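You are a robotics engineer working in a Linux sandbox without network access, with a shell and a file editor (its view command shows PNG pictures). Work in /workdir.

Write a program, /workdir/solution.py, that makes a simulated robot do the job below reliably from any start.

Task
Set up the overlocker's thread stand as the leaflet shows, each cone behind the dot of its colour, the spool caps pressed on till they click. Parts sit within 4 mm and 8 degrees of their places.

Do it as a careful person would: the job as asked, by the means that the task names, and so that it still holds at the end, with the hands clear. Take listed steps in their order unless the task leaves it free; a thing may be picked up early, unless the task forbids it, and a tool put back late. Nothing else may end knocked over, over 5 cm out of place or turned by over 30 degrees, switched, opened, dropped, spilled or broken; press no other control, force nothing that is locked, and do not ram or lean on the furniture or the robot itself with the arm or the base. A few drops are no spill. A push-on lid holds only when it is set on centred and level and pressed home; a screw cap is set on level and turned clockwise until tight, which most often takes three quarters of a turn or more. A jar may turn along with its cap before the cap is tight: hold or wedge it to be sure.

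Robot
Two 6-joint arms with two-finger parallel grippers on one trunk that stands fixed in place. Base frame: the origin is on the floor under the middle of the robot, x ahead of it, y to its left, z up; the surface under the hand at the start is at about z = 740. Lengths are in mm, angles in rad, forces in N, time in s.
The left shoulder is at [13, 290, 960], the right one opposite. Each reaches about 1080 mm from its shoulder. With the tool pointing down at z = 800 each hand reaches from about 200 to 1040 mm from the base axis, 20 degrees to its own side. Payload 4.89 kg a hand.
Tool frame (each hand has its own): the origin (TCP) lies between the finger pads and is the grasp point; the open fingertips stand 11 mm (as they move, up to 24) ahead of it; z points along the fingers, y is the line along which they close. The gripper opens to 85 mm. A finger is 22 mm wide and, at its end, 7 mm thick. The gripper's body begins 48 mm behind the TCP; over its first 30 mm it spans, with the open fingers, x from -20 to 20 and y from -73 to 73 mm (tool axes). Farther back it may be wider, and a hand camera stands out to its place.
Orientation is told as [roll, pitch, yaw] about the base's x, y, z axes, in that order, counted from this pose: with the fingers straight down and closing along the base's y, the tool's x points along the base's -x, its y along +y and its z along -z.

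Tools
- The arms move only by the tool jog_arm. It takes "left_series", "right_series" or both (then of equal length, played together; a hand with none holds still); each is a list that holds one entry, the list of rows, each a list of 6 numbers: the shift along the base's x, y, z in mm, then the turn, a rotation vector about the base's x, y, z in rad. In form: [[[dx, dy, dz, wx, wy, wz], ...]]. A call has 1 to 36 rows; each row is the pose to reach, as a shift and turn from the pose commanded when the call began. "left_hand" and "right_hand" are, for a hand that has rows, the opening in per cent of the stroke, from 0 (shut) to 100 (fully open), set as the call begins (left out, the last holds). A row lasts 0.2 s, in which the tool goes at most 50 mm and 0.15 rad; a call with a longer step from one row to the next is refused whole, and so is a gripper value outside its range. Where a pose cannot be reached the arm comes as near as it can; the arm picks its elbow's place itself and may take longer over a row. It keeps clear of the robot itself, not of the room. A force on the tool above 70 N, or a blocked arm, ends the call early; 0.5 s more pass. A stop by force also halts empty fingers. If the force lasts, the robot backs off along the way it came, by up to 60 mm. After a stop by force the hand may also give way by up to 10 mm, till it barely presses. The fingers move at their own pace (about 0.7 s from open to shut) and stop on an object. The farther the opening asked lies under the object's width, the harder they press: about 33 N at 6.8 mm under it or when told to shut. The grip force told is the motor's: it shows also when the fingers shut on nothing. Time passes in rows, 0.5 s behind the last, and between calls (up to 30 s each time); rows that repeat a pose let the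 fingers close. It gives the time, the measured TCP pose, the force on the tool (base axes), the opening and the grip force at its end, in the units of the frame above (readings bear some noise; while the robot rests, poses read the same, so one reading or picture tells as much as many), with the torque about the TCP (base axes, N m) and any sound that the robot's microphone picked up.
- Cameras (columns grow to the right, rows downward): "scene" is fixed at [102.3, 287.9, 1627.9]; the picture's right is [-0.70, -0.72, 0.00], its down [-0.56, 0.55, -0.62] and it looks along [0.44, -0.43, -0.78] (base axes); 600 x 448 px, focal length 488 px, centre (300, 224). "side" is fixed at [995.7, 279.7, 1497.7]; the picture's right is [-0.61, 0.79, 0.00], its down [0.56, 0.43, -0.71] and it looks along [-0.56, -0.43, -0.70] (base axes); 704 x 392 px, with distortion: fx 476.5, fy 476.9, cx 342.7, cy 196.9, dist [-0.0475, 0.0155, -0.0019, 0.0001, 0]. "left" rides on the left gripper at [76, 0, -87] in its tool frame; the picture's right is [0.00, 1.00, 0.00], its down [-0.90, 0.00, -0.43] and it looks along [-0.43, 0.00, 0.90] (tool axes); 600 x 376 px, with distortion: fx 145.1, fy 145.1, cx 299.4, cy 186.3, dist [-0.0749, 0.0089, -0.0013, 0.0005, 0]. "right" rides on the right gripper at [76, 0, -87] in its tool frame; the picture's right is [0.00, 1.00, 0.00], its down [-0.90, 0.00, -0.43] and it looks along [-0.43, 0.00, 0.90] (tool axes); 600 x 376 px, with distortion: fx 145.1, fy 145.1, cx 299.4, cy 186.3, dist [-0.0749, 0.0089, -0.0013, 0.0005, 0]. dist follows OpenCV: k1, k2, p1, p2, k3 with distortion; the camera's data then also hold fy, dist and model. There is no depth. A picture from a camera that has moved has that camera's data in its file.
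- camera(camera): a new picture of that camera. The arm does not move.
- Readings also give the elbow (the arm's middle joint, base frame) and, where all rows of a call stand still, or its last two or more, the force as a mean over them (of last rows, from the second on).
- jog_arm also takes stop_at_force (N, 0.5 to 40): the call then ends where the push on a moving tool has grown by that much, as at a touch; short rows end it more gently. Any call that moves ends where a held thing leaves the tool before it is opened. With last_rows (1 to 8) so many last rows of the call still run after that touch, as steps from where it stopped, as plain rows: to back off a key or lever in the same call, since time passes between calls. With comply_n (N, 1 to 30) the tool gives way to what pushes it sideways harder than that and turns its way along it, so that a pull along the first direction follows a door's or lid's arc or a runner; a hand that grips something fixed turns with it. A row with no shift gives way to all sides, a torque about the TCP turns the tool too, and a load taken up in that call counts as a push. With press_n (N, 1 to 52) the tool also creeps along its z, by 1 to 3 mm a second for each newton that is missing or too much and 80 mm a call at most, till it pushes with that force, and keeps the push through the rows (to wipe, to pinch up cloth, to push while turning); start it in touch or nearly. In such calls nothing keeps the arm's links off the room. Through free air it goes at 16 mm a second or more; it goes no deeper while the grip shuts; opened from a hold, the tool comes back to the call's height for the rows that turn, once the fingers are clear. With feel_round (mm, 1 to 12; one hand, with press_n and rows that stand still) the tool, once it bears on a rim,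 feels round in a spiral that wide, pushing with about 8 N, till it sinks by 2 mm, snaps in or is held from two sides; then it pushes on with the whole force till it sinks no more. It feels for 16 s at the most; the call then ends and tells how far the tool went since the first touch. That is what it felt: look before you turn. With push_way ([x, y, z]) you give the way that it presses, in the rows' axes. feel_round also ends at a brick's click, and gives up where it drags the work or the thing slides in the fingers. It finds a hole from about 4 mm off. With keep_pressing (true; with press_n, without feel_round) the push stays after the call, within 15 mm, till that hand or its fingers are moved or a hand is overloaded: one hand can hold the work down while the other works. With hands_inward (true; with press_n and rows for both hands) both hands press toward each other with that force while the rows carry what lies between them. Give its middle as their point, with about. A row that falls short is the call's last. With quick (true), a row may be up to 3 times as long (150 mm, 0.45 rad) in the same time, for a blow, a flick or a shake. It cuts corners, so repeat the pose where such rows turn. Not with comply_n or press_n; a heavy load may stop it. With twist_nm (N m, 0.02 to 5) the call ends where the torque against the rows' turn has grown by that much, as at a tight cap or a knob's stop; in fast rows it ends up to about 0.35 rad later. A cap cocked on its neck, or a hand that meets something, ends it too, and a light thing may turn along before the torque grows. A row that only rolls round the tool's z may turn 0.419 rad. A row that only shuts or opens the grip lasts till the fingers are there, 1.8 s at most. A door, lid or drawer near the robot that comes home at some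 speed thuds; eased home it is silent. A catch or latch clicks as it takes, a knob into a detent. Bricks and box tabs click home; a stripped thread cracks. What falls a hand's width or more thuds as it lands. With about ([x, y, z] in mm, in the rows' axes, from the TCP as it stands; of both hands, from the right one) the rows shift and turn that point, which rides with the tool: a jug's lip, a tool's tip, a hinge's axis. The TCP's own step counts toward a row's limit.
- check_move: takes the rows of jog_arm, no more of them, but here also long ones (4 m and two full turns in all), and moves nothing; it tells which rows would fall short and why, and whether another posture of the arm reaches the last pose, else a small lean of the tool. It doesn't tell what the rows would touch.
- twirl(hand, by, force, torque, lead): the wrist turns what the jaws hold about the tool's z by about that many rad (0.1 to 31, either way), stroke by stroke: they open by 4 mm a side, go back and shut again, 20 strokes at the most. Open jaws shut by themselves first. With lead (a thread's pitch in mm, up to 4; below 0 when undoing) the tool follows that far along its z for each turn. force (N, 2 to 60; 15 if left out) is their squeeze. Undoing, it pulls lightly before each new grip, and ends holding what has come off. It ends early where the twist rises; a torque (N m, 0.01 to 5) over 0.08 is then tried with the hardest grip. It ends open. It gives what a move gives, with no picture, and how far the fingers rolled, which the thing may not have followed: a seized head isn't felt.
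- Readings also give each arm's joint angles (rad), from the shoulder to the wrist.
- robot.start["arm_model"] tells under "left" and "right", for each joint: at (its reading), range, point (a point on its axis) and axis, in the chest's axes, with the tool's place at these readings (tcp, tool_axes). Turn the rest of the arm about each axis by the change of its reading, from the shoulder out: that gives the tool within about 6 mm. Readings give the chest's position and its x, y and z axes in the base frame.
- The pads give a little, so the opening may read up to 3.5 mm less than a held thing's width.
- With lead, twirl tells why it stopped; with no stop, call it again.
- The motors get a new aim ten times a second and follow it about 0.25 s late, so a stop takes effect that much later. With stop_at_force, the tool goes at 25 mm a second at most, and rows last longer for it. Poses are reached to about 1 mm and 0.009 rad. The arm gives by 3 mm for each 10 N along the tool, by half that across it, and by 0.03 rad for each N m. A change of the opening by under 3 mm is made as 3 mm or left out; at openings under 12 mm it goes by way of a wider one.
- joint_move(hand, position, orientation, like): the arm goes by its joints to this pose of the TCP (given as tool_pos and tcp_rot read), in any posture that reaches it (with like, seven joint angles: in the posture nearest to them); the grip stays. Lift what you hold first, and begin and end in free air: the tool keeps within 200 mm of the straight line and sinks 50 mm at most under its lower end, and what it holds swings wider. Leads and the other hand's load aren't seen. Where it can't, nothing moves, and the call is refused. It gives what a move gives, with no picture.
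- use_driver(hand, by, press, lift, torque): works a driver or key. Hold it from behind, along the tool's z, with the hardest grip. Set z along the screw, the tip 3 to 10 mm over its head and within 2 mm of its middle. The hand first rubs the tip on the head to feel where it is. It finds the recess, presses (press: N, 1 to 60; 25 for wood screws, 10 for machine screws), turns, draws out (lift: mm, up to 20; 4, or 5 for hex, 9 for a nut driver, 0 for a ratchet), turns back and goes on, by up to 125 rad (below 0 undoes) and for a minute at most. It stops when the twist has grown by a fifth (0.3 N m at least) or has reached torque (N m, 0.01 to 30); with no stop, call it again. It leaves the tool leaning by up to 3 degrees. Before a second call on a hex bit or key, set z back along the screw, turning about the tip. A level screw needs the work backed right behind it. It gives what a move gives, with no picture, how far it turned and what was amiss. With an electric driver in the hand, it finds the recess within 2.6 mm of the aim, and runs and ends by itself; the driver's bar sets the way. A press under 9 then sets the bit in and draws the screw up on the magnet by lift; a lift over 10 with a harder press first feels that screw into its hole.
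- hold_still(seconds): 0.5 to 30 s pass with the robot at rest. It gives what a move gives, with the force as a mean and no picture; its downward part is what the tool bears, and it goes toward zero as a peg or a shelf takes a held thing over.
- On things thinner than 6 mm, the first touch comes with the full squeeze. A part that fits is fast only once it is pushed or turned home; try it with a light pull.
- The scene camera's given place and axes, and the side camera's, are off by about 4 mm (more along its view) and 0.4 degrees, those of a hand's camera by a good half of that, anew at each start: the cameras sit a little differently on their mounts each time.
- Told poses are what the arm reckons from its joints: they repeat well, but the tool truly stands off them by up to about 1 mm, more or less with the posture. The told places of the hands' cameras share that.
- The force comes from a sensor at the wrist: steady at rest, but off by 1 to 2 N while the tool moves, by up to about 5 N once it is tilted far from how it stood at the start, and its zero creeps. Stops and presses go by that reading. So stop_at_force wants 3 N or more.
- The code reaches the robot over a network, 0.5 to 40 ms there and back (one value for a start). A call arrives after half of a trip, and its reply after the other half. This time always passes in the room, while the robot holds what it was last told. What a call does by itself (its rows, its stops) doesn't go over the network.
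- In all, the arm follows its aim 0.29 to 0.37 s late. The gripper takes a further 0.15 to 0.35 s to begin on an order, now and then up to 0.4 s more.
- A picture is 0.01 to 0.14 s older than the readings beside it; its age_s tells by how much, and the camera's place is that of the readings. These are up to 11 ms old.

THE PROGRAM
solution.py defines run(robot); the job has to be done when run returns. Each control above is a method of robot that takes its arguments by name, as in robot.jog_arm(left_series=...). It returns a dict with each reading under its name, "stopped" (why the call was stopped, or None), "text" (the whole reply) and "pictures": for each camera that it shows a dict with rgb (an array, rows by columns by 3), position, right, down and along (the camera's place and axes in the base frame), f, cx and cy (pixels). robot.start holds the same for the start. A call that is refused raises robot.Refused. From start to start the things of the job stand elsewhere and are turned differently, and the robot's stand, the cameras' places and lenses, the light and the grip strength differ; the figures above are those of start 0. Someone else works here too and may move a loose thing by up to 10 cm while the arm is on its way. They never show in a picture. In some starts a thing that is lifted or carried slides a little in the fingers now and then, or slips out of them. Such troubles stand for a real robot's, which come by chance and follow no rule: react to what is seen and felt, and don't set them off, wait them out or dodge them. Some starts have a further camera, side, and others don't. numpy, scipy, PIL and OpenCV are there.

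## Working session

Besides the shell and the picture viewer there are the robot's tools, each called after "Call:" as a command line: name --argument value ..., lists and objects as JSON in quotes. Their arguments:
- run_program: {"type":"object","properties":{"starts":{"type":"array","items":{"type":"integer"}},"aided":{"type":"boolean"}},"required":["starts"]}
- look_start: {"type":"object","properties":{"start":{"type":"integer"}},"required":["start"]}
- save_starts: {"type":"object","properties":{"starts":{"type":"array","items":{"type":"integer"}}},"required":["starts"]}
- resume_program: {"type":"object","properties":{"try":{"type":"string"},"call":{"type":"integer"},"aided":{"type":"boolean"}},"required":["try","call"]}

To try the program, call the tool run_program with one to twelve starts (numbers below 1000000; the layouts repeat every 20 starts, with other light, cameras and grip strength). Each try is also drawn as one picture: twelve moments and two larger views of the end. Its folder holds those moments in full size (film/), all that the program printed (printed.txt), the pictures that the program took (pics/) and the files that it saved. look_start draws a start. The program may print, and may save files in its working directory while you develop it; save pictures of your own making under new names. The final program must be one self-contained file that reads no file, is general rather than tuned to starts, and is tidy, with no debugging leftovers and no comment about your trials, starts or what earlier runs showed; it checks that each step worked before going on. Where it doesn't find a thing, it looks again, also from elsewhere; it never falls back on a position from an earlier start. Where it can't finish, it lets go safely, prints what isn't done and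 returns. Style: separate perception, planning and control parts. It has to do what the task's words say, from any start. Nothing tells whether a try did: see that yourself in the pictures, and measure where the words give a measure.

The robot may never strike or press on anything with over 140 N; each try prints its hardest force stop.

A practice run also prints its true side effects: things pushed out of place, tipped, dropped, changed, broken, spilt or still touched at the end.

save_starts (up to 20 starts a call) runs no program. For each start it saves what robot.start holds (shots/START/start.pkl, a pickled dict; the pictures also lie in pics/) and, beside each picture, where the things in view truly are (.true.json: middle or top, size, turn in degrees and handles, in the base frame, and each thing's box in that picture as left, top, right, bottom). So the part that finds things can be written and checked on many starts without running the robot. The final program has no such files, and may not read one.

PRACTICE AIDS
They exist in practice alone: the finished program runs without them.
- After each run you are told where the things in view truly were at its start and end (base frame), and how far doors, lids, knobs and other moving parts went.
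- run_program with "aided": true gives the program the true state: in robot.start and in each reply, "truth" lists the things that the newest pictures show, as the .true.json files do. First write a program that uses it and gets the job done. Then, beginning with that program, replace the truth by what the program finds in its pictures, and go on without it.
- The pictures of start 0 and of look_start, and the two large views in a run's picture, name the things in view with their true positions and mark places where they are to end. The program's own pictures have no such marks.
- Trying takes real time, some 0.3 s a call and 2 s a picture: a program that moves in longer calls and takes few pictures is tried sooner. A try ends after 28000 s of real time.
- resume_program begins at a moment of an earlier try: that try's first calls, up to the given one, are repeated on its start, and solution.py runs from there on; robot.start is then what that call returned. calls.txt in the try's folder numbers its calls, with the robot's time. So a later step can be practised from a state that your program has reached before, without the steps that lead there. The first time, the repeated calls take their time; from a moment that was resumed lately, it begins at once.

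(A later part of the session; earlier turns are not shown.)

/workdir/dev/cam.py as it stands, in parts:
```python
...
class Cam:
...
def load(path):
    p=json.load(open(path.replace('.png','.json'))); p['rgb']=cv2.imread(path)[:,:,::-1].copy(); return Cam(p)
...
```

View /workdir/runs/007_start0/film.png

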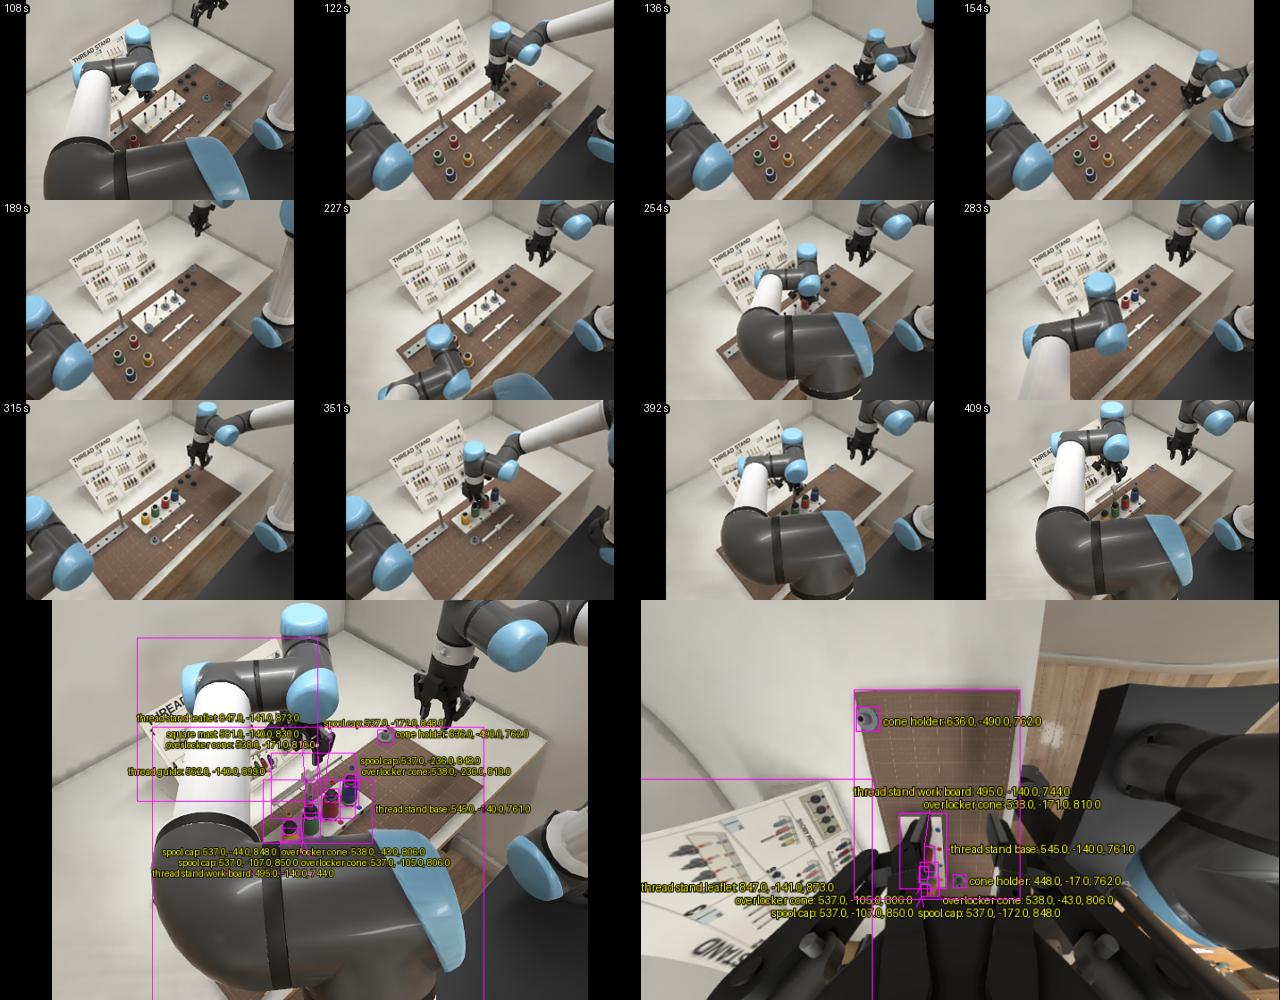

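```bash
cd /workdir
cat > solution.py <<'E'
import numpy as np, json, pickle
from scipy.spatial.transform import Rotation as Rot
np.set_printoptions(precision=1,suppress=True,linewidth=200)
R0=np.diag([-1.,1,-1])
def rot(rpy): return Rot.from_euler('xyz',rpy).as_matrix()@R0
def ori(yaw,tilt=0): return Rot.from_euler('z',yaw).as_matrix()@Rot.from_euler('y',-tilt).as_matrix()@R0
KNOWN=('clock','left_','right_','chest')
LOG=[];OUT=open('log.txt','w')
def log(*a): print(*a,file=OUT,flush=True)
class Lost(Exception): pass
class Arm:
    def __init__(s,robot,h):
        s.r=robot;s.h=h;s.last=robot.start;s.p,s.R=s.pose(); s.holding=False
    def pose(s): return np.array(s.last[s.h+'_tool_pos'],float), rot(s.last[s.h+'_tcp_rot'])
    def go(s,*way,step=40,hand=None,**kw):
        rows=[];p,R=s.p,s.R
        for q,Q in way:
            q=np.array(q,float); Q=R if Q is None else Q
            w=Rot.from_matrix(Q@R.T).as_rotvec()
            n=int(max(1,np.ceil(np.linalg.norm(q-p)/step),np.ceil(np.linalg.norm(w)/0.14)))
            for i in range(1,n+1): rows.append((p+(q-p)*i/n,Rot.from_rotvec(w*i/n).as_matrix()@R))
            p,R=q,Q
        if not kw: rows.append(rows[-1])
        while rows:
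            part,rows=rows[:36],rows[36:]
            a={s.h+'_series':[[list(map(float,np.r_[q-s.p,Rot.from_matrix(Q@s.R.T).as_rotvec()])) for q,Q in part]]}
            if hand is not None: a[s.h+'_hand']=hand
            s.last=L=s.r.jog_arm(**a,**kw); h=s.h
            extra=[l for l in L['text'].split('\n') if not l.startswith(KNOWN) and 'joints allow' not in l]
            log('%.1f'%L['clock'],h[0],part[-1][0],L[h+'_tool_pos'],L[h+'_tcp_rot'],'F',L[h+'_wrist_force'],'gap',L[h+'_finger_gap'],L[h+'_grasp_force'],extra)
            m,M=s.pose(); s.p,s.R=part[-1]
            if L['stopped'] or np.linalg.norm(m-s.p)>2.5:
                if 'as much as was asked' in (L['stopped'] or ''): s.p=np.r_[s.p[:2],m[2]]
                else: s.p,s.R=m,M; print('!!',L['clock'],h,part[-1][0],m,extra)
                break
        if s.holding and L[h+'_finger_gap']<5: s.holding=False; raise Lost()
        return L
    def grip(s,mm): return s.go((s.p,None),hand=mm/85*100,step=40,quick=False)
    def look(s,tag,cam=None):
        r=s.r.camera(camera=cam or s.h)
        LOG.append(dict(tag=tag,h=cam or s.h,pic=r['pictures'][cam or s.h],truth=r['truth'],pose=s.pose(),gap=s.last[s.h+'_finger_gap'],clock=s.last['clock']))
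        return r['truth']
def named(T,n): return [t for t in T if t['name']==n]
def near(T,n,p):
    l=named(T,n)
    return min(l,key=lambda t:np.linalg.norm(np.array(t['centre'][:len(p)])-p)) if l else None
SPEC={'spindle':(96,81,26,755),'cone holder':(26,31,46,773),'overlocker cone':(66,56,64,777),'square mast':(150,136,26,755),'thread guide':(20,27,50,889)}
def run(robot):
    try: job(robot)
    finally:
        for l in LOG: l['pic']={k:v for k,v in l['pic'].items()}
        pickle.dump(LOG,open('data.pkl','wb'))
def job(robot):
    L,Rr=Arm(robot,'left'),Arm(robot,'right'); T0=robot.start['truth']
    b=named(T0,'thread stand base')[0]; bx,by=b['centre'][:2]
    park={'left':[min(bx,600)-50,by+430,1050],'right':[min(bx,600)-50,by-430,1050]}
    Y={'left':-np.pi/2,'right':np.pi/2}
    for A in (Rr,L): A.go((park[A.h],ori(0)))
    for A in (Rr,L):
        sg=1 if A.h=='left' else -1
        A.go(([bx-30,by+sg*300,980],ori(0))); A.look('survey')
        A.go(([bx-10,by+sg*20,930],ori(0))); A.look('base0')
        A.go(([bx-10,by-sg*20,930],ori(Y[A.h]))); A.look('base90')
        A.go(([bx,by-sg*20,830],None)); A.look('base90low')
        A.go(([bx,by-sg*20,950],None),(park[A.h],None))
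    def do(A,name,t0,u,v):
        H,g,op,seat=SPEC[name]; sg=1 if A.h=='left' else -1
        far=np.hypot(bx-60,by+v-sg*420)>860; tilt=0.35 if far and name!='thread guide' else 0
        def gp(t):
            p=np.array(t['centre'],float); yaw=Y[A.h]
            if name=='thread guide':
                a=np.radians(t['yaw']+90); p[:2]+=19*np.array([np.cos(a),np.sin(a)]); yaw=a-np.pi/2
                if abs(a)>2: yaw=(a+np.pi/2+np.pi)%(2*np.pi)-np.pi
            p[2]+=g-H/2; return p,ori(yaw,tilt)
        p,Q=gp(t0)
        A.go(([*A.p[:2],max(A.p[2],940)],None),([*p[:2],940],Q),([*p[:2],p[2]+55],Q),hand=op/.85)
        T=A.look('over '+name); t=near(T,name,np.array(t0['centre'][:2])) or t0
        if np.abs(np.array(t['centre'])-t0['centre']).max()>2:
            print('MOVED',name,t0['centre'],t['centre'],t['yaw'],t['tilt']); p,Q=gp(t); A.go(([*p[:2],p[2]+55],Q)); A.look('over '+name)
        A.go((p,Q)); A.look('at '+name); r=A.grip(0)
        if r[A.h+'_finger_gap']<5: print('MISSED',name,t); A.grip(op); A.go((p+[0,0,100],None)); A.look('missed'); return
        A.holding=True; A.look('gripped '+name)
        def inhand(T,tag):
            m,M=A.pose(); x=near(T,name,m+[0,0,H/2-g])
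            if x is None: log('not seen'); return m+[0,0,H/2-g]
            d=M.T@(np.array(x['centre'])-m)-Q.T@(np.array(t['centre'])-p)
            log('inhand',tag,name,d,x['tilt'],x['yaw'])
            if np.abs(d).max()>1.7 or x['tilt']>1: print('SLID',A.last['clock'],tag,name,d,'tilt',x['tilt'],'yaw',x['yaw'])
            return np.array(x['centre'])
        try:
            A.go((p+[0,0,35],None),step=12); T=A.look('lifted '+name); inhand(T,'lift')
            top={'spindle':912,'square mast':872,'thread guide':920}.get(name,912 if name=='overlocker cone' else 866)+g
            bb=(named(T,'thread stand base') or [B[0]])[0]
            def target(bb):
                a=np.radians(bb['yaw']+90); c,s=np.cos(a),np.sin(a)
                return np.array(bb['centre'][:2])+[c*u-s*v,s*u+c*v],a
            q,a=target(bb); Q2=ori(a+Y[A.h],tilt)
            if name=='thread guide': Q2=Rot.from_euler('z',a-np.radians(t['yaw']+90)).as_matrix()@Q
            ent={'spindle':773,'square mast':773,'thread guide':905}.get(name,851)
            A.go(([*p[:2],top],None),([*q,top],Q2),([*q,ent+g+12],Q2))
            T=A.look('hover '+name); c=inhand(T,'hover')
            b2=(named(T,'thread stand base') or [bb])[0]
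            if np.abs(np.array(b2['centre'])-B[0]['centre']).max()>1.5: print('BASE MOVED',B[0]['centre'],b2['centre'],b2['yaw'])
            B[0]=b2; q,a=target(b2)
            if name=='thread guide': c[:2]+=19*np.array([np.cos(a),np.sin(a)])
            d=q-c[:2]; q=A.p[:2]+(d if np.abs(d).max()>1.2 else 0); dz=A.pose()[0][2]-(c[2]-H/2)
            for k,o in enumerate([(0,0)]+[(1.5*np.cos(i*1.047),1.5*np.sin(i*1.047)) for i in range(6)]+[(3*np.cos(i*.785),3*np.sin(i*.785)) for i in range(8)]):
                A.go(([*(q+o),ent+dz+4],None))
                A.go(([*(q+o),seat+dz-4],None),step=5,stop_at_force=6)
                if A.p[2]<seat+dz+3: break
                A.go((A.p+[0,0,4],None))
                if k==0: A.look('stuck '+name)
            if k: print('taps',name,k,round(A.p[2]-dz-seat,1))
            A.holding=False; A.grip(op); A.go((A.p+[0,0,max(45,ent+45-A.p[2])],None)); A.look('placed '+name)
        except Lost:
            print('LOST',A.last['clock'],name,'from',p,'at',A.p); A.grip(op); robot.hold_still(seconds=2); A.go(([*A.p[:2],960],None)); T=A.look('lost '+name); A.look('lost','scene')
            print('  ',[(x['centre'],x['tilt']) for x in named(T,name)])
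    B=[b]
    sp=sorted(named(T0,'spindle'),key=lambda t:-t['centre'][1])
    for t,v in zip(sp,(-96,-32,32,96)): do(L,'spindle',t,-8,v)
    L.go(([*L.p[:2],960],None),(park['left'],None))
    for t,v in zip(named(T0,'cone holder'),(96,32,-32,-96)): do(Rr,'cone holder',t,-8,v)
    cap=named(T0,'spool cap')[0]['centre']
    Rr.go(([*Rr.p[:2],920],None),([cap[0]+20,cap[1]-20,920],ori(np.pi/2)),([cap[0]+20,cap[1]-20,837],None)); Rr.look('over cap')
    Rr.go(([*Rr.p[:2],960],None),(park['right'],None))
    cs=named(T0,'overlocker cone')
    for i,v in zip((3,2,1,0),(-96,-32,32,96)): do(L,'overlocker cone',cs[i],-8,v)
    do(L,'square mast',named(T0,'square mast')[0],36,0)
    do(L,'thread guide',named(T0,'thread guide')[0],36,0)
    L.go(([*L.p[:2],1000],None),(park['left'],None))
E
```

```text
(no output)
```

Call:
run_program --starts '[1,2,19]' --aided true

```text
start 1: the program ran to its end; ended at 274 s after 221 calls; force stops 0; side effects: none; picture: runs/008_start1/film.png
truly, at the start (base frame, mm): thread stand base middle [445.0, -90.0, 761.0], turned -90.0 degrees; spindle middle [495.0, 275.0, 797.0], turned -90.0 degrees; cone holder middle [284.0, -304.0, 762.0], turned 149.0 degrees; overlocker cone middle [295.0, 120.0, 782.0], turned -90.0 degrees; spindle middle [495.0, 230.0, 797.0], turned -90.0 degrees; cone holder middle [236.0, -397.0, 762.0], turned 150.0 degrees; overlocker cone middle [385.0, 200.0, 782.0], turned -90.0 degrees; spindle middle [495.0, 185.0, 797.0], turned -90.0 degrees; cone holder middle [396.0, -389.0, 762.0], turned -1.0 degrees; overlocker cone middle [395.0, 110.0, 782.0], turned -90.0 degrees; spindle middle [495.0, 140.0, 797.0], turned -90.0 degrees; cone holder middle [526.0, -466.0, 762.0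], turned 31.0 degrees; overlocker cone middle [295.0, 210.0, 782.0], turned -90.0 degrees; square mast middle [495.0, 95.0, 824.0], turned -90.0 degrees; thread guide middle [301.0, -90.0, 759.0], turned -90.0 degrees; spool cap middle [450.0, -290.0, 760.0], turned -90.0 degrees
truly, at the end (base frame, mm): thread stand base middle [445.0, -90.0, 761.0], turned -90.0 degrees; spindle middle [437.0, -186.0, 803.0], turned -90.0 degrees; cone holder middle [284.0, -304.0, 762.0], turned 149.0 degrees; overlocker cone middle [437.0, 6.0, 806.0], turned -90.0 degrees; spindle middle [437.0, -122.0, 803.0], turned -90.0 degrees; cone holder middle [236.0, -397.0, 762.0], turned 150.0 degrees; overlocker cone middle [438.0, -59.0, 806.0], turned -90.0 degrees; spindle middle [437.0, -58.0, 803.0], turned -90.0 degrees; cone holder middle [437.0, -122.0, 786.0], turned -1.0 degrees; overlocker cone middle [437.0, -122.0, 810.0], turned -90.0 degrees; spindle middle [437.0, 6.0, 803.0], turned -90.0 degrees; cone holder middle [437.0, -186.0, 786.0], turned 30.0 degrees; overlocker cone middle [438.0, -186.0, 810.0], turned -90.0 degrees; square mast middle [481.0, -90.0, 830.0], turned -90.0 degrees; thread guide middle [462.0, -90.0, 899.0], turned -90.0 degrees; spool cap middle [450.0, -290.0, 760.0], turned -90.0 degrees
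!! 107.4 right [ 284. -304.  780.] [ 283.8 -304.1  822.1] ["right hand out of reach, approached as far as the arm can: row 1 (row 1: the arm would meet the robot's body; short by 15.0 mm and 0.0 rad)"]
MISSED cone holder {'name': 'cone holder', 'centre': [284.0, -304.0, 762.0], 'size': [44.0, 44.0, 26.0], 'yaw': 149.0, 'tilt': 0, 'foot_top_z': [749.0, 775.0]}
!! 113.3 right [ 236. -397.  835.] [ 249.7 -369.7  940. ] ["right hand out of reach, approached as far as the arm can: row 5 (row 5: the arm would meet the robot's body; short by 31.0 mm and 0.0 rad)"]
!! 114.2 right [ 236. -397.  780.] [ 249.6 -370.3  937.2] ["right hand out of reach, approached as far as the arm can: row 1 (row 1: the arm would meet the robot's body; short by 30.0 mm and 0.0 rad)"]
MISSED cone holder {'name': 'cone holder', 'centre': [236.0, -397.0, 762.0], 'size': [44.0, 44.0, 26.0], 'yaw': 150.0, 'tilt': 0, 'foot_top_z': [749.0, 775.0]}
!! 118.1 right [ 236. -397.  880.] [ 249.6 -370.3  937.2] ["right hand out of reach, approached as far as the arm can: row 1 (row 1: the arm would meet the robot's body; short by 32.0 mm and 0.0 rad)"]

start 2: the program ran to its end; ended at 294 s after 228 calls; force stops 0; side effects: none; picture: runs/008_start2/film.png
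truly, at the start (base frame, mm): thread stand base middle [434.0, -166.0, 761.0], turned -76.0 degrees; spindle middle [495.0, 225.0, 797.0], turned -90.0 degrees; cone holder middle [378.0, -396.0, 762.0], turned -72.0 degrees; overlocker cone middle [295.0, 70.0, 782.0], turned -90.0 degrees; spindle middle [495.0, 180.0, 797.0], turned -90.0 degrees; cone holder middle [260.0, -448.0, 762.0], turned -46.0 degrees; overlocker cone middle [376.0, 159.0, 782.0], turned -172.0 degrees; spindle middle [495.0, 135.0, 797.0], turned -90.0 degrees; cone holder middle [340.0, -497.0, 762.0], turned 18.0 degrees; overlocker cone middle [395.0, 60.0, 782.0], turned -90.0 degrees; spindle middle [495.0, 90.0, 797.0], turned -90.0 degrees; cone holder middle [502.0, -518.0, 762.0], turned -97.0 degrees; overlocker cone middle [295.0, 160.0, 782.0], turned -90.0 degrees; square mast middle [495.0, 45.0, 824.0], turned -90.0 degrees; thread guide middle [301.0, -140.0, 759.0], turned -90.0 degrees; spool cap middle [440.0, -353.0, 760.0], turned 87.0 degrees
truly, at the end (base frame, mm): thread stand base middle [434.0, -166.0, 761.0], turned -76.0 degrees; spindle middle [449.0, -261.0, 803.0], turned -76.0 degrees; cone holder middle [403.0, -75.0, 786.0], turned -54.0 degrees; overlocker cone middle [403.0, -75.0, 810.0], turned -76.0 degrees; spindle middle [434.0, -199.0, 803.0], turned -76.0 degrees; cone holder middle [260.0, -448.0, 762.0], turned -46.0 degrees; overlocker cone middle [418.0, -137.0, 806.0], turned -158.0 degrees; spindle middle [418.0, -137.0, 803.0], turned -86.0 degrees; cone holder middle [434.0, -199.0, 786.0], turned 36.0 degrees; overlocker cone middle [434.0, -199.0, 810.0], turned -76.0 degrees; spindle middle [403.0, -75.0, 803.0], turned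 -77.0 degrees; cone holder middle [450.0, -261.0, 786.0], turned -84.0 degrees; overlocker cone middle [449.0, -261.0, 810.0], turned -76.0 degrees; square mast middle [469.0, -157.0, 830.0], turned -76.0 degrees; thread guide middle [450.0, -162.0, 899.0], turned -76.0 degrees; spool cap middle [440.0, -353.0, 760.0], turned 87.0 degrees
!! 127.9 right [ 260. -448.  835.] [ 269.9 -421.2  939.6] ["right hand out of reach, approached as far as the arm can: row 12 (row 12: the arm would meet the robot's body; short by 29.0 mm and 0.017 rad)"]
!! 129.2 right [ 260. -448.  780.] [ 264.6 -434.   864.1] ["right hand out of reach, approached as far as the arm can: row 3 (row 3: the arm would meet the robot's body; short by 20.0 mm and 0.0 rad)"]
MISSED cone holder {'name': 'cone holder', 'centre': [260.0, -448.0, 762.0], 'size': [44.0, 44.0, 26.0], 'yaw': -46.0, 'tilt': 0, 'foot_top_z': [749.0, 775.0]}
!! 134.3 right [ 340. -497.  835.] [ 260.2 -447.6  900.3] ["right hand out of reach, approached as far as the arm can: row 1 (row 1: the arm would meet the robot's body; short by 10.0 mm and 0.0 rad)"]

start 19: the program ran to its end; ended at 312 s after 236 calls; force stops 0; side effects: none; picture: runs/008_start19/film.png
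truly, at the start (base frame, mm): thread stand base middle [795.0, -40.0, 761.0], turned -90.0 degrees; spindle middle [845.0, 325.0, 797.0], turned -90.0 degrees; cone holder middle [804.0, -386.0, 762.0], turned -74.0 degrees; overlocker cone middle [645.0, 170.0, 782.0], turned -90.0 degrees; spindle middle [845.0, 280.0, 797.0], turned -90.0 degrees; cone holder middle [591.0, -383.0, 762.0], turned -167.0 degrees; overlocker cone middle [719.0, 245.0, 782.0], turned -22.0 degrees; spindle middle [845.0, 235.0, 797.0], turned -90.0 degrees; cone holder middle [574.0, -312.0, 759.0], turned -44.0 degrees; overlocker cone middle [745.0, 160.0, 782.0], turned -90.0 degrees; spindle middle [845.0, 190.0, 797.0], turned -90.0 degrees; cone holder middle [692.0, -341.0, 762.0], turned -164.0 degrees; overlocker cone middle [642.0, 274.0, 782.0], turned 173.0 degrees; square mast middle [845.0, 145.0, 824.0], turned -90.0 degrees; thread guide middle [651.0, -40.0, 759.0], turned -90.0 degrees; spool cap middle [800.0, -240.0, 760.0], turned -90.0 degrees
truly, at the end (base frame, mm): thread stand base middle [795.0, -40.0, 761.0], turned -90.0 degrees; spindle middle [787.0, -136.0, 803.0], turned -90.0 degrees; cone holder middle [787.0, 56.0, 786.0], turned -73.0 degrees; overlocker cone middle [787.0, 56.0, 810.0], turned -90.0 degrees; spindle middle [787.0, -72.0, 803.0], turned -90.0 degrees; cone holder middle [787.0, -8.0, 786.0], turned -166.0 degrees; overlocker cone middle [787.0, -8.0, 810.0], turned -22.0 degrees; spindle middle [787.0, -8.0, 803.0], turned -79.0 degrees; cone holder middle [787.0, -71.0, 786.0], turned -40.0 degrees; overlocker cone middle [787.0, -71.0, 810.0], turned -90.0 degrees; spindle middle [787.0, 56.0, 803.0], turned -90.0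 degrees; cone holder middle [787.0, -136.0, 786.0], turned -163.0 degrees; overlocker cone middle [787.0, -136.0, 810.0], turned 173.0 degrees; square mast middle [831.0, -39.0, 830.0], turned -90.0 degrees; thread guide middle [811.0, -39.0, 899.0], turned -90.0 degrees; spool cap middle [800.0, -240.0, 760.0], turned -90.0 degrees
SLID 82.2 hover spindle [ 0.6 -0.4 29.8] tilt 0 yaw -79.0
!! 83.1 left [787.   -8.  887.8] [787.2  -8.2 886.9] ['stopped in row 2 (left hand): the held thing left the tool; the commanded pose is now the measured one']
LOST 83.1 spindle from [845. 235. 830.] at [787.2  -8.2 886.9]
   [([787.0, -135.0, 803.0], 0), ([787.0, -72.0, 803.0], 0), ([787.0, -7.0, 803.0], 0), ([845.0, 190.0, 797.0], 0)]
SLID 160.4 lift cone holder [-0.2  0.4 -1.9] tilt 1 yaw -41.0
!! 311.4 left [831.  -40.  960.7] [829.8 -39.  949. ] ['left hand out of reach, approached as far as the arm can: row 2 (row 2: joint 3 at its end (1 is at the shoulder); short by 12.0 mm and 0.0 rad)']
!! 312.3 left [ 550.  390. 1050.] [828.1 -38.3 956.4] ['left hand out of reach, approached as far as the arm can: row 1 (row 1: joint 3 at its end (1 is at the shoulder); short by 17.0 mm and 0.0 rad)']
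```

```bash
cd /workdir; ls runs; du -sh runs/*; df -h . | tail -1
```

```text
002_start2
003_start0
004_start0
005_start0
006_start0
007_start0
008_start1
008_start19
008_start2
1.5M	runs/002_start2
7.8M	runs/003_start0
12M	runs/004_start0
13M	runs/005_start0
18M	runs/006_start0
17M	runs/007_start0
89M	runs/008_start1
95M	runs/008_start19
89M	runs/008_start2
/dev/vda        252G  1.8G   80G   3% /
```

```bash
cd /workdir; ls runs/008_start19; awk '$1>68 && $1<86 || /inhand/' runs/008_start19/log.txt | cut -c1-220 | head -60; cat > dev/data.py <<'E'
import pickle
from cam import *
def data(run):
    L=pickle.load(open(f'/workdir/runs/{run}/data.pkl','rb'))
    for l in L: l['cam']=Cam(l['pic'])
    return L
def grid(L,out,crop=None,z=1,cols=3):
    ims=[]
    for l in L:
        i=l['pic']['rgb'][:,:,::-1]
        if i.shape[0]!=376: i=cv2.resize(i,(600,376))
        if crop: i=i[crop[1]:crop[3],crop[0]:crop[2]]
        i=cv2.resize(i,None,fx=z,fy=z,interpolation=cv2.INTER_CUBIC)
        cv2.putText(i,l['tag'],(3,14),0,0.5,(255,0,255),1); ims.append(i)
    while len(ims)%cols: ims.append(ims[0]*0)
    cv2.imwrite('/workdir/pics/'+out,np.vstack([np.hstack(ims[k:k+cols]) for k in range(0,len(ims),cols)]))
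E
cd dev; python3 -c "
from data import *
L=data('008_start2')
seen={}
for l in L:
    if l['tag'].split()[0] in('over','gripped','hover','placed') and l['tag']!='over cap': seen[l['tag']]=l
o=[seen[a+' '+n] for n in ['spindle','cone holder','overlocker cone','square mast','thread guide'] for a in ('over','gripped','hover','placed')]
grid(o,'a.png',(190,100,410,310),1.8,4)
"
```

```text
calls.txt
data.pkl
film
film.png
log.txt
pics
printed.txt
solution.py
inhand lift spindle [ 0.4 -0.3 -0.5] 0 -90.0
inhand hover spindle [ 0.9 -0.1  0.2] 0 -90.0
inhand lift spindle [-0.1 -1.  -0.1] 0 -90.0
inhand hover spindle [ 0.1  0.  -0.1] 0 -90.0
69.3 l [787.  -72.  835.9] [787.1, -72.2, 835.9] [0.003, -0.353, -1.576] F [-0.2, -1.0, -0.2] gap 26.4 0.1 []
70.6 l [787.  -72.  880.9] [786.9, -72.1, 880.5] [0.003, -0.353, -1.576] F [-0.5, -0.3, 0.2] gap 26.4 0.0 []
74.0 l [845. 235. 885.] [844.9, 234.8, 884.8] [0.0, -0.003, -1.573] F [-0.8, -0.9, -0.3] gap 26.4 0.0 []
75.3 l [845. 235. 830.] [845.0, 234.8, 829.6] [-0.002, -0.003, -1.573] F [-0.6, -0.2, -0.1] gap 26.4 0.0 []
76.7 l [845. 235. 830.] [845.0, 234.8, 829.6] [0.0, -0.003, -1.573] F [-0.3, -0.3, 0.2] gap 9.9 31.0 []
78.2 l [845. 235. 865.] [845.0, 234.9, 865.2] [-0.002, -0.003, -1.573] F [0.2, -1.0, -0.5] gap 9.9 31.0 []
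inhand lift spindle [ 0.2 -0.9  0.2] 0 -90.0
82.2 l [787.  -8. 866.] [787.4, -8.4, 865.8] [0.0, -0.003, -1.573] F [-0.5, -0.7, -0.2] gap 9.6 30.2 []
inhand hover spindle [ 0.6 -0.4 29.8] 0 -79.0
83.1 l [787.   -8.  887.8] [787.2, -8.2, 886.9] [0.0, -0.003, -1.573] F [-0.4, -0.5, -0.2] gap 0.0 24.6 ['stopped in row 2 (left hand): the held thing left the tool; the commanded pose is now the measured one']
84.6 l [787.2  -8.2 886.9] [787.1, -8.2, 887.2] [-0.002, -0.003, -1.573] F [-0.1, -0.5, -1.1] gap 25.9 0.0 []
inhand lift spindle [0.  0.1 0.6] 0 -90.0
inhand hover spindle [-0.  -0.2  0.3] 0 -90.0
inhand lift cone holder [-0.3  0.4  0.1] 0 -73.0
inhand hover cone holder [-0.2  0.4  0.9] 0 -73.0
inhand lift cone holder [ 0.   0.1 -0.3] 0 -166.0
inhand hover cone holder [ 0.  -0.1  0.5] 0 -166.0
inhand lift cone holder [-0.2  0.4 -1.9] 1 -41.0
inhand hover cone holder [-1.1  0.1 -1.2] 1 -41.0
inhand lift cone holder [-0.5  0.4 -0.2] 0 -163.0
inhand hover cone holder [-0.5 -0.1  0.2] 0 -163.0
inhand lift overlocker cone [ 0.1 -0.2  0.1] 0 173.0
inhand hover overlocker cone [ 0.7 -0.  -0.3] 0 173.0
inhand lift overlocker cone [ 0.1  0.  -0. ] 0 -90.0
inhand hover overlocker cone [ 0.3 -0.5 -0.2] 0 -90.0
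inhand lift overlocker cone [-0.8 -0.8  0. ] 0 -22.0
inhand hover overlocker cone [-0.1  0.   0.5] 0 -22.0
inhand lift overlocker cone [-0.1 -0.3  0. ] 0 -90.0
inhand hover overlocker cone [0.7 0.  1. ] 0 -90.0
inhand lift square mast [ 0.2 -0.5  0. ] 0 -90.0
inhand hover square mast [ 0.4 -0.2  0.3] 0 -90.0
inhand lift thread guide [ 0.2 -0.1 -0.2] 0 -90.0
inhand hover thread guide [0.1 0.1 0.3] 0 -90.0
```

View /workdir/pics/a.png

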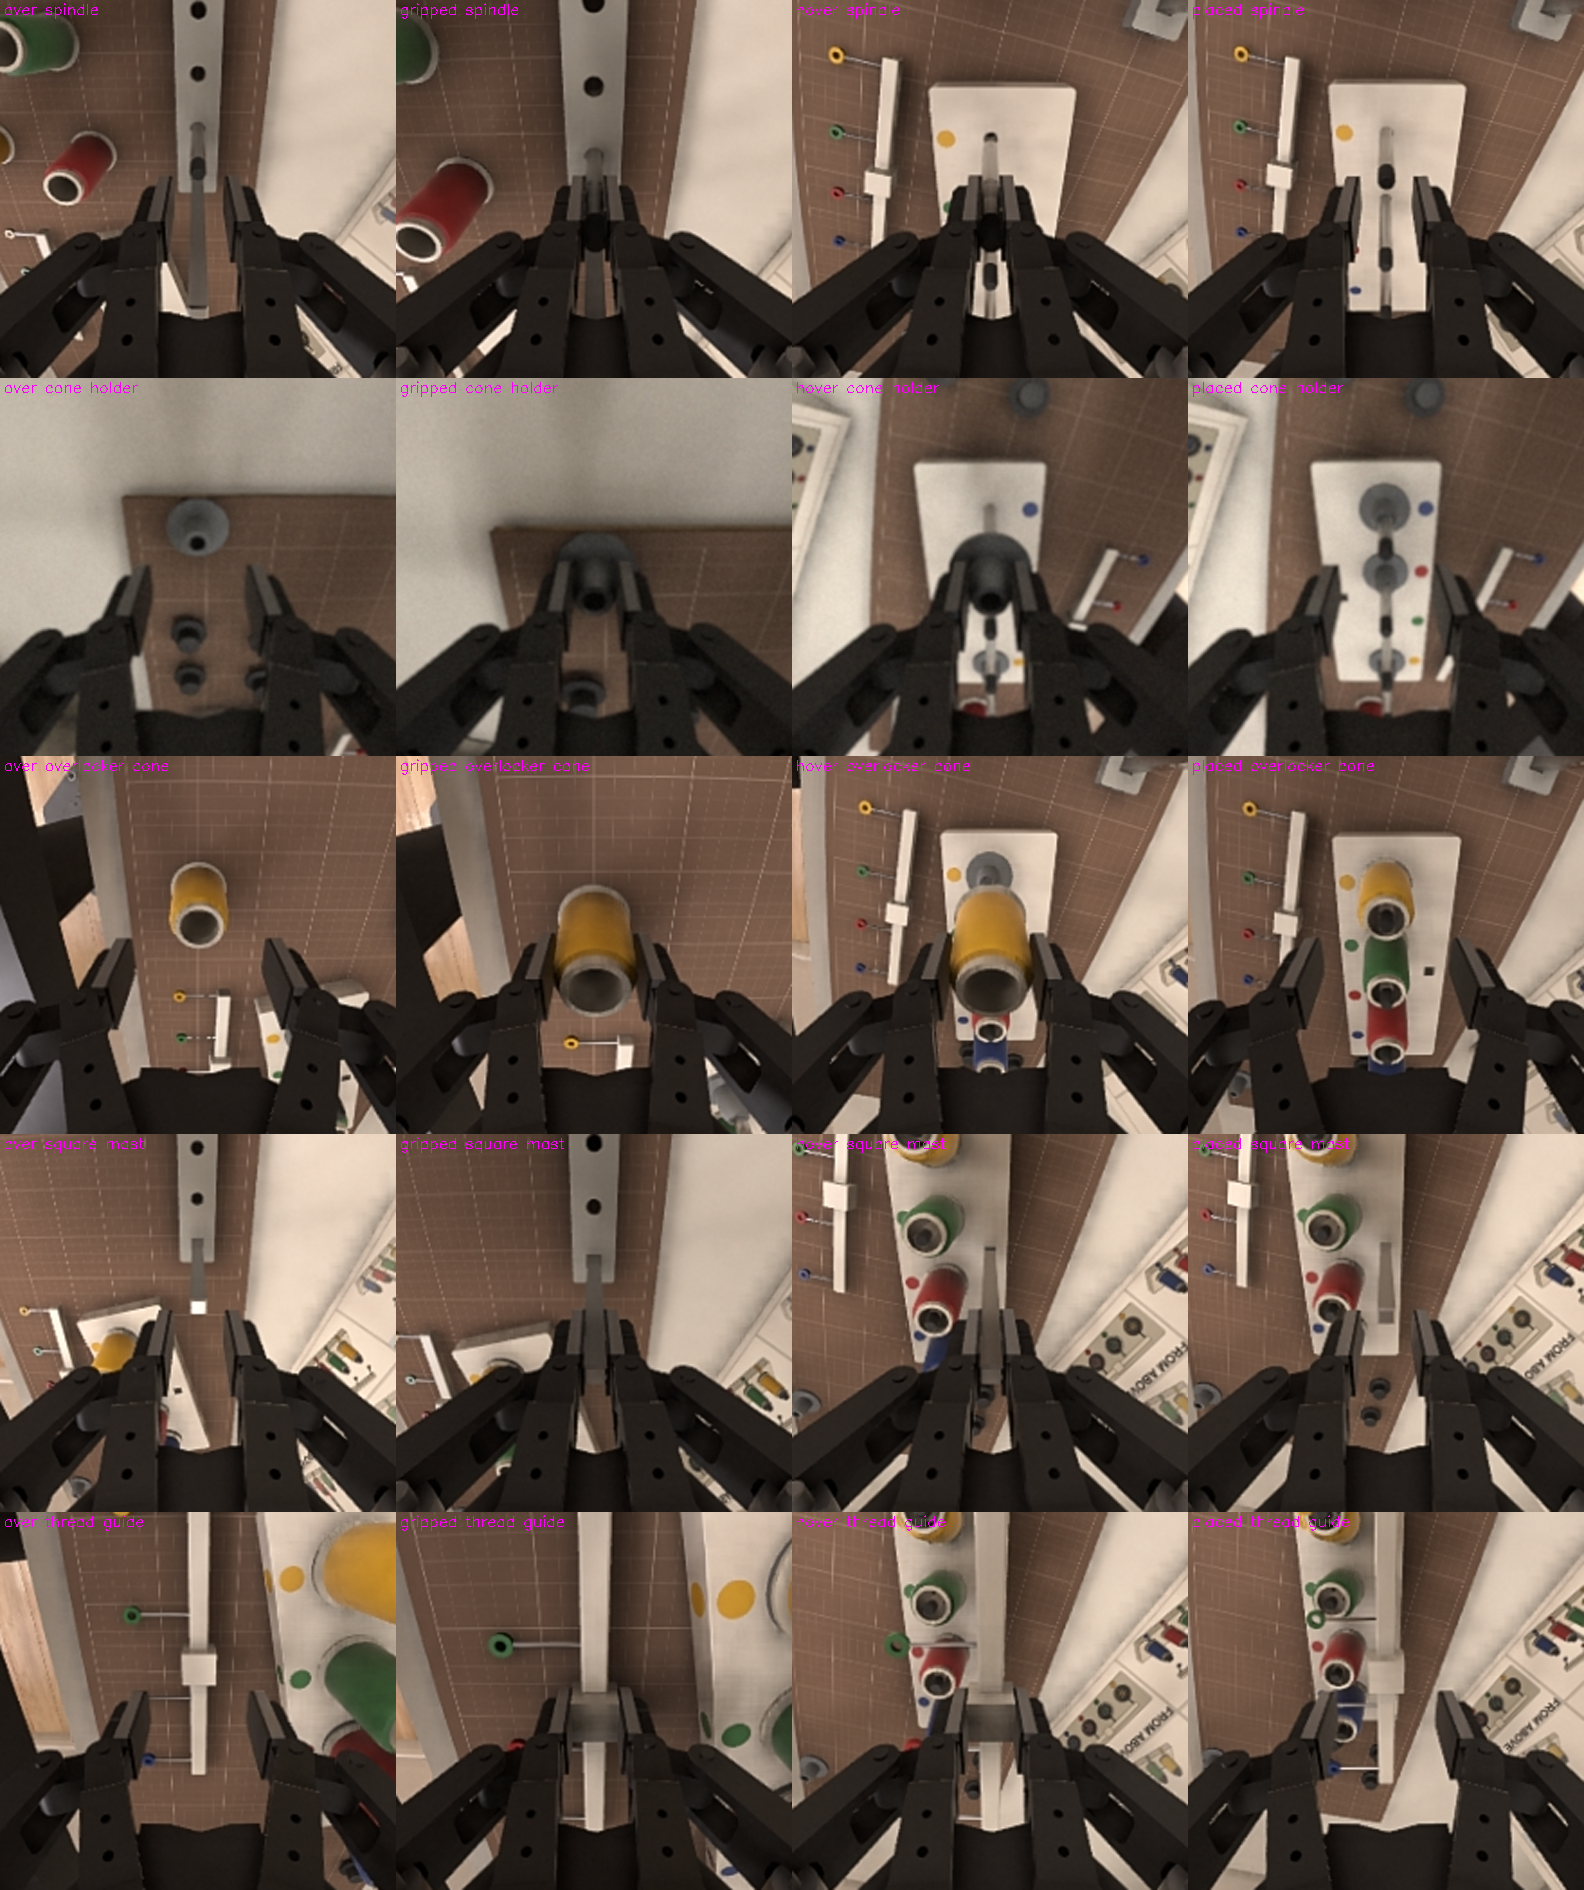

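```bash
cd /workdir; python3 - <<'E'
s=open('solution.py').read()
s=s.replace("""            p[2]+=g-H/2; return p,ori(yaw,tilt)
""","""            p[2]+=g-H/2
            if close: yaw=np.arctan2(p[1]-sg*420,p[0]-60)
            return p,ori(yaw,tilt)
""")
s=s.replace("""        def gp(t):""","""        close=np.hypot(t0['centre'][0]-60,t0['centre'][1]-sg*420)<275
        if close: tilt=-0.4
        def gp(t):""")
s=s.replace("""            A.go(([*p[:2],top],None),([*q,top],Q2),([*q,ent+g+12],Q2))
""","""            inhand(A.go(([*p[:2],top],None))['truth'],'up')
            inhand(A.go(([*(q+p[:2])/2,top],Q2))['truth'],'mid')
            inhand(A.go(([*q,top],Q2))['truth'],'there')
            A.go(([*q,ent+g+12],Q2))
""")
s=s.replace("""            if np.abs(d).max()>1.7 or x['tilt']>1: print('SLID',A.last['clock'],tag,name,d,'tilt',x['tilt'],'yaw',x['yaw'])""","""            if np.abs(d-D[0]).max()>2.0 or abs(x['tilt']-D[1])>1: print('SLID',A.last['clock'],tag,name,d,'tilt',x['tilt'],'yaw',x['yaw'],'gap',A.last[A.h+'_finger_gap']); D[:]=d,x['tilt']""")
s=s.replace("A.holding=True; A.look(","D=[np.zeros(3),0]; A.holding=True; A.look(")
s=s.replace("print('!!',L['clock'],h,part[-1][0],m,extra)","print('!!',L['clock'],h,part[-1][0],m,str(extra)[:150])")
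s=s.replace("    L.go(([*L.p[:2],1000],None),(park['left'],None))","    L.go((L.p+[-30,40,10],None),(park['left'],None))")
s=s.replace("    B=[b]\n","""    B=[b]
    for rows in ([[50,0,0,0,0,0]],[[1500,0,0,0,0,0]],[[-330,0,-200,0,0,0]]): log(robot.check_move(right_series=[rows]))
""")
open('solution.py','w').write(s)
E
cp solution.py dev/aided1.py
```

```text
(no output)
```

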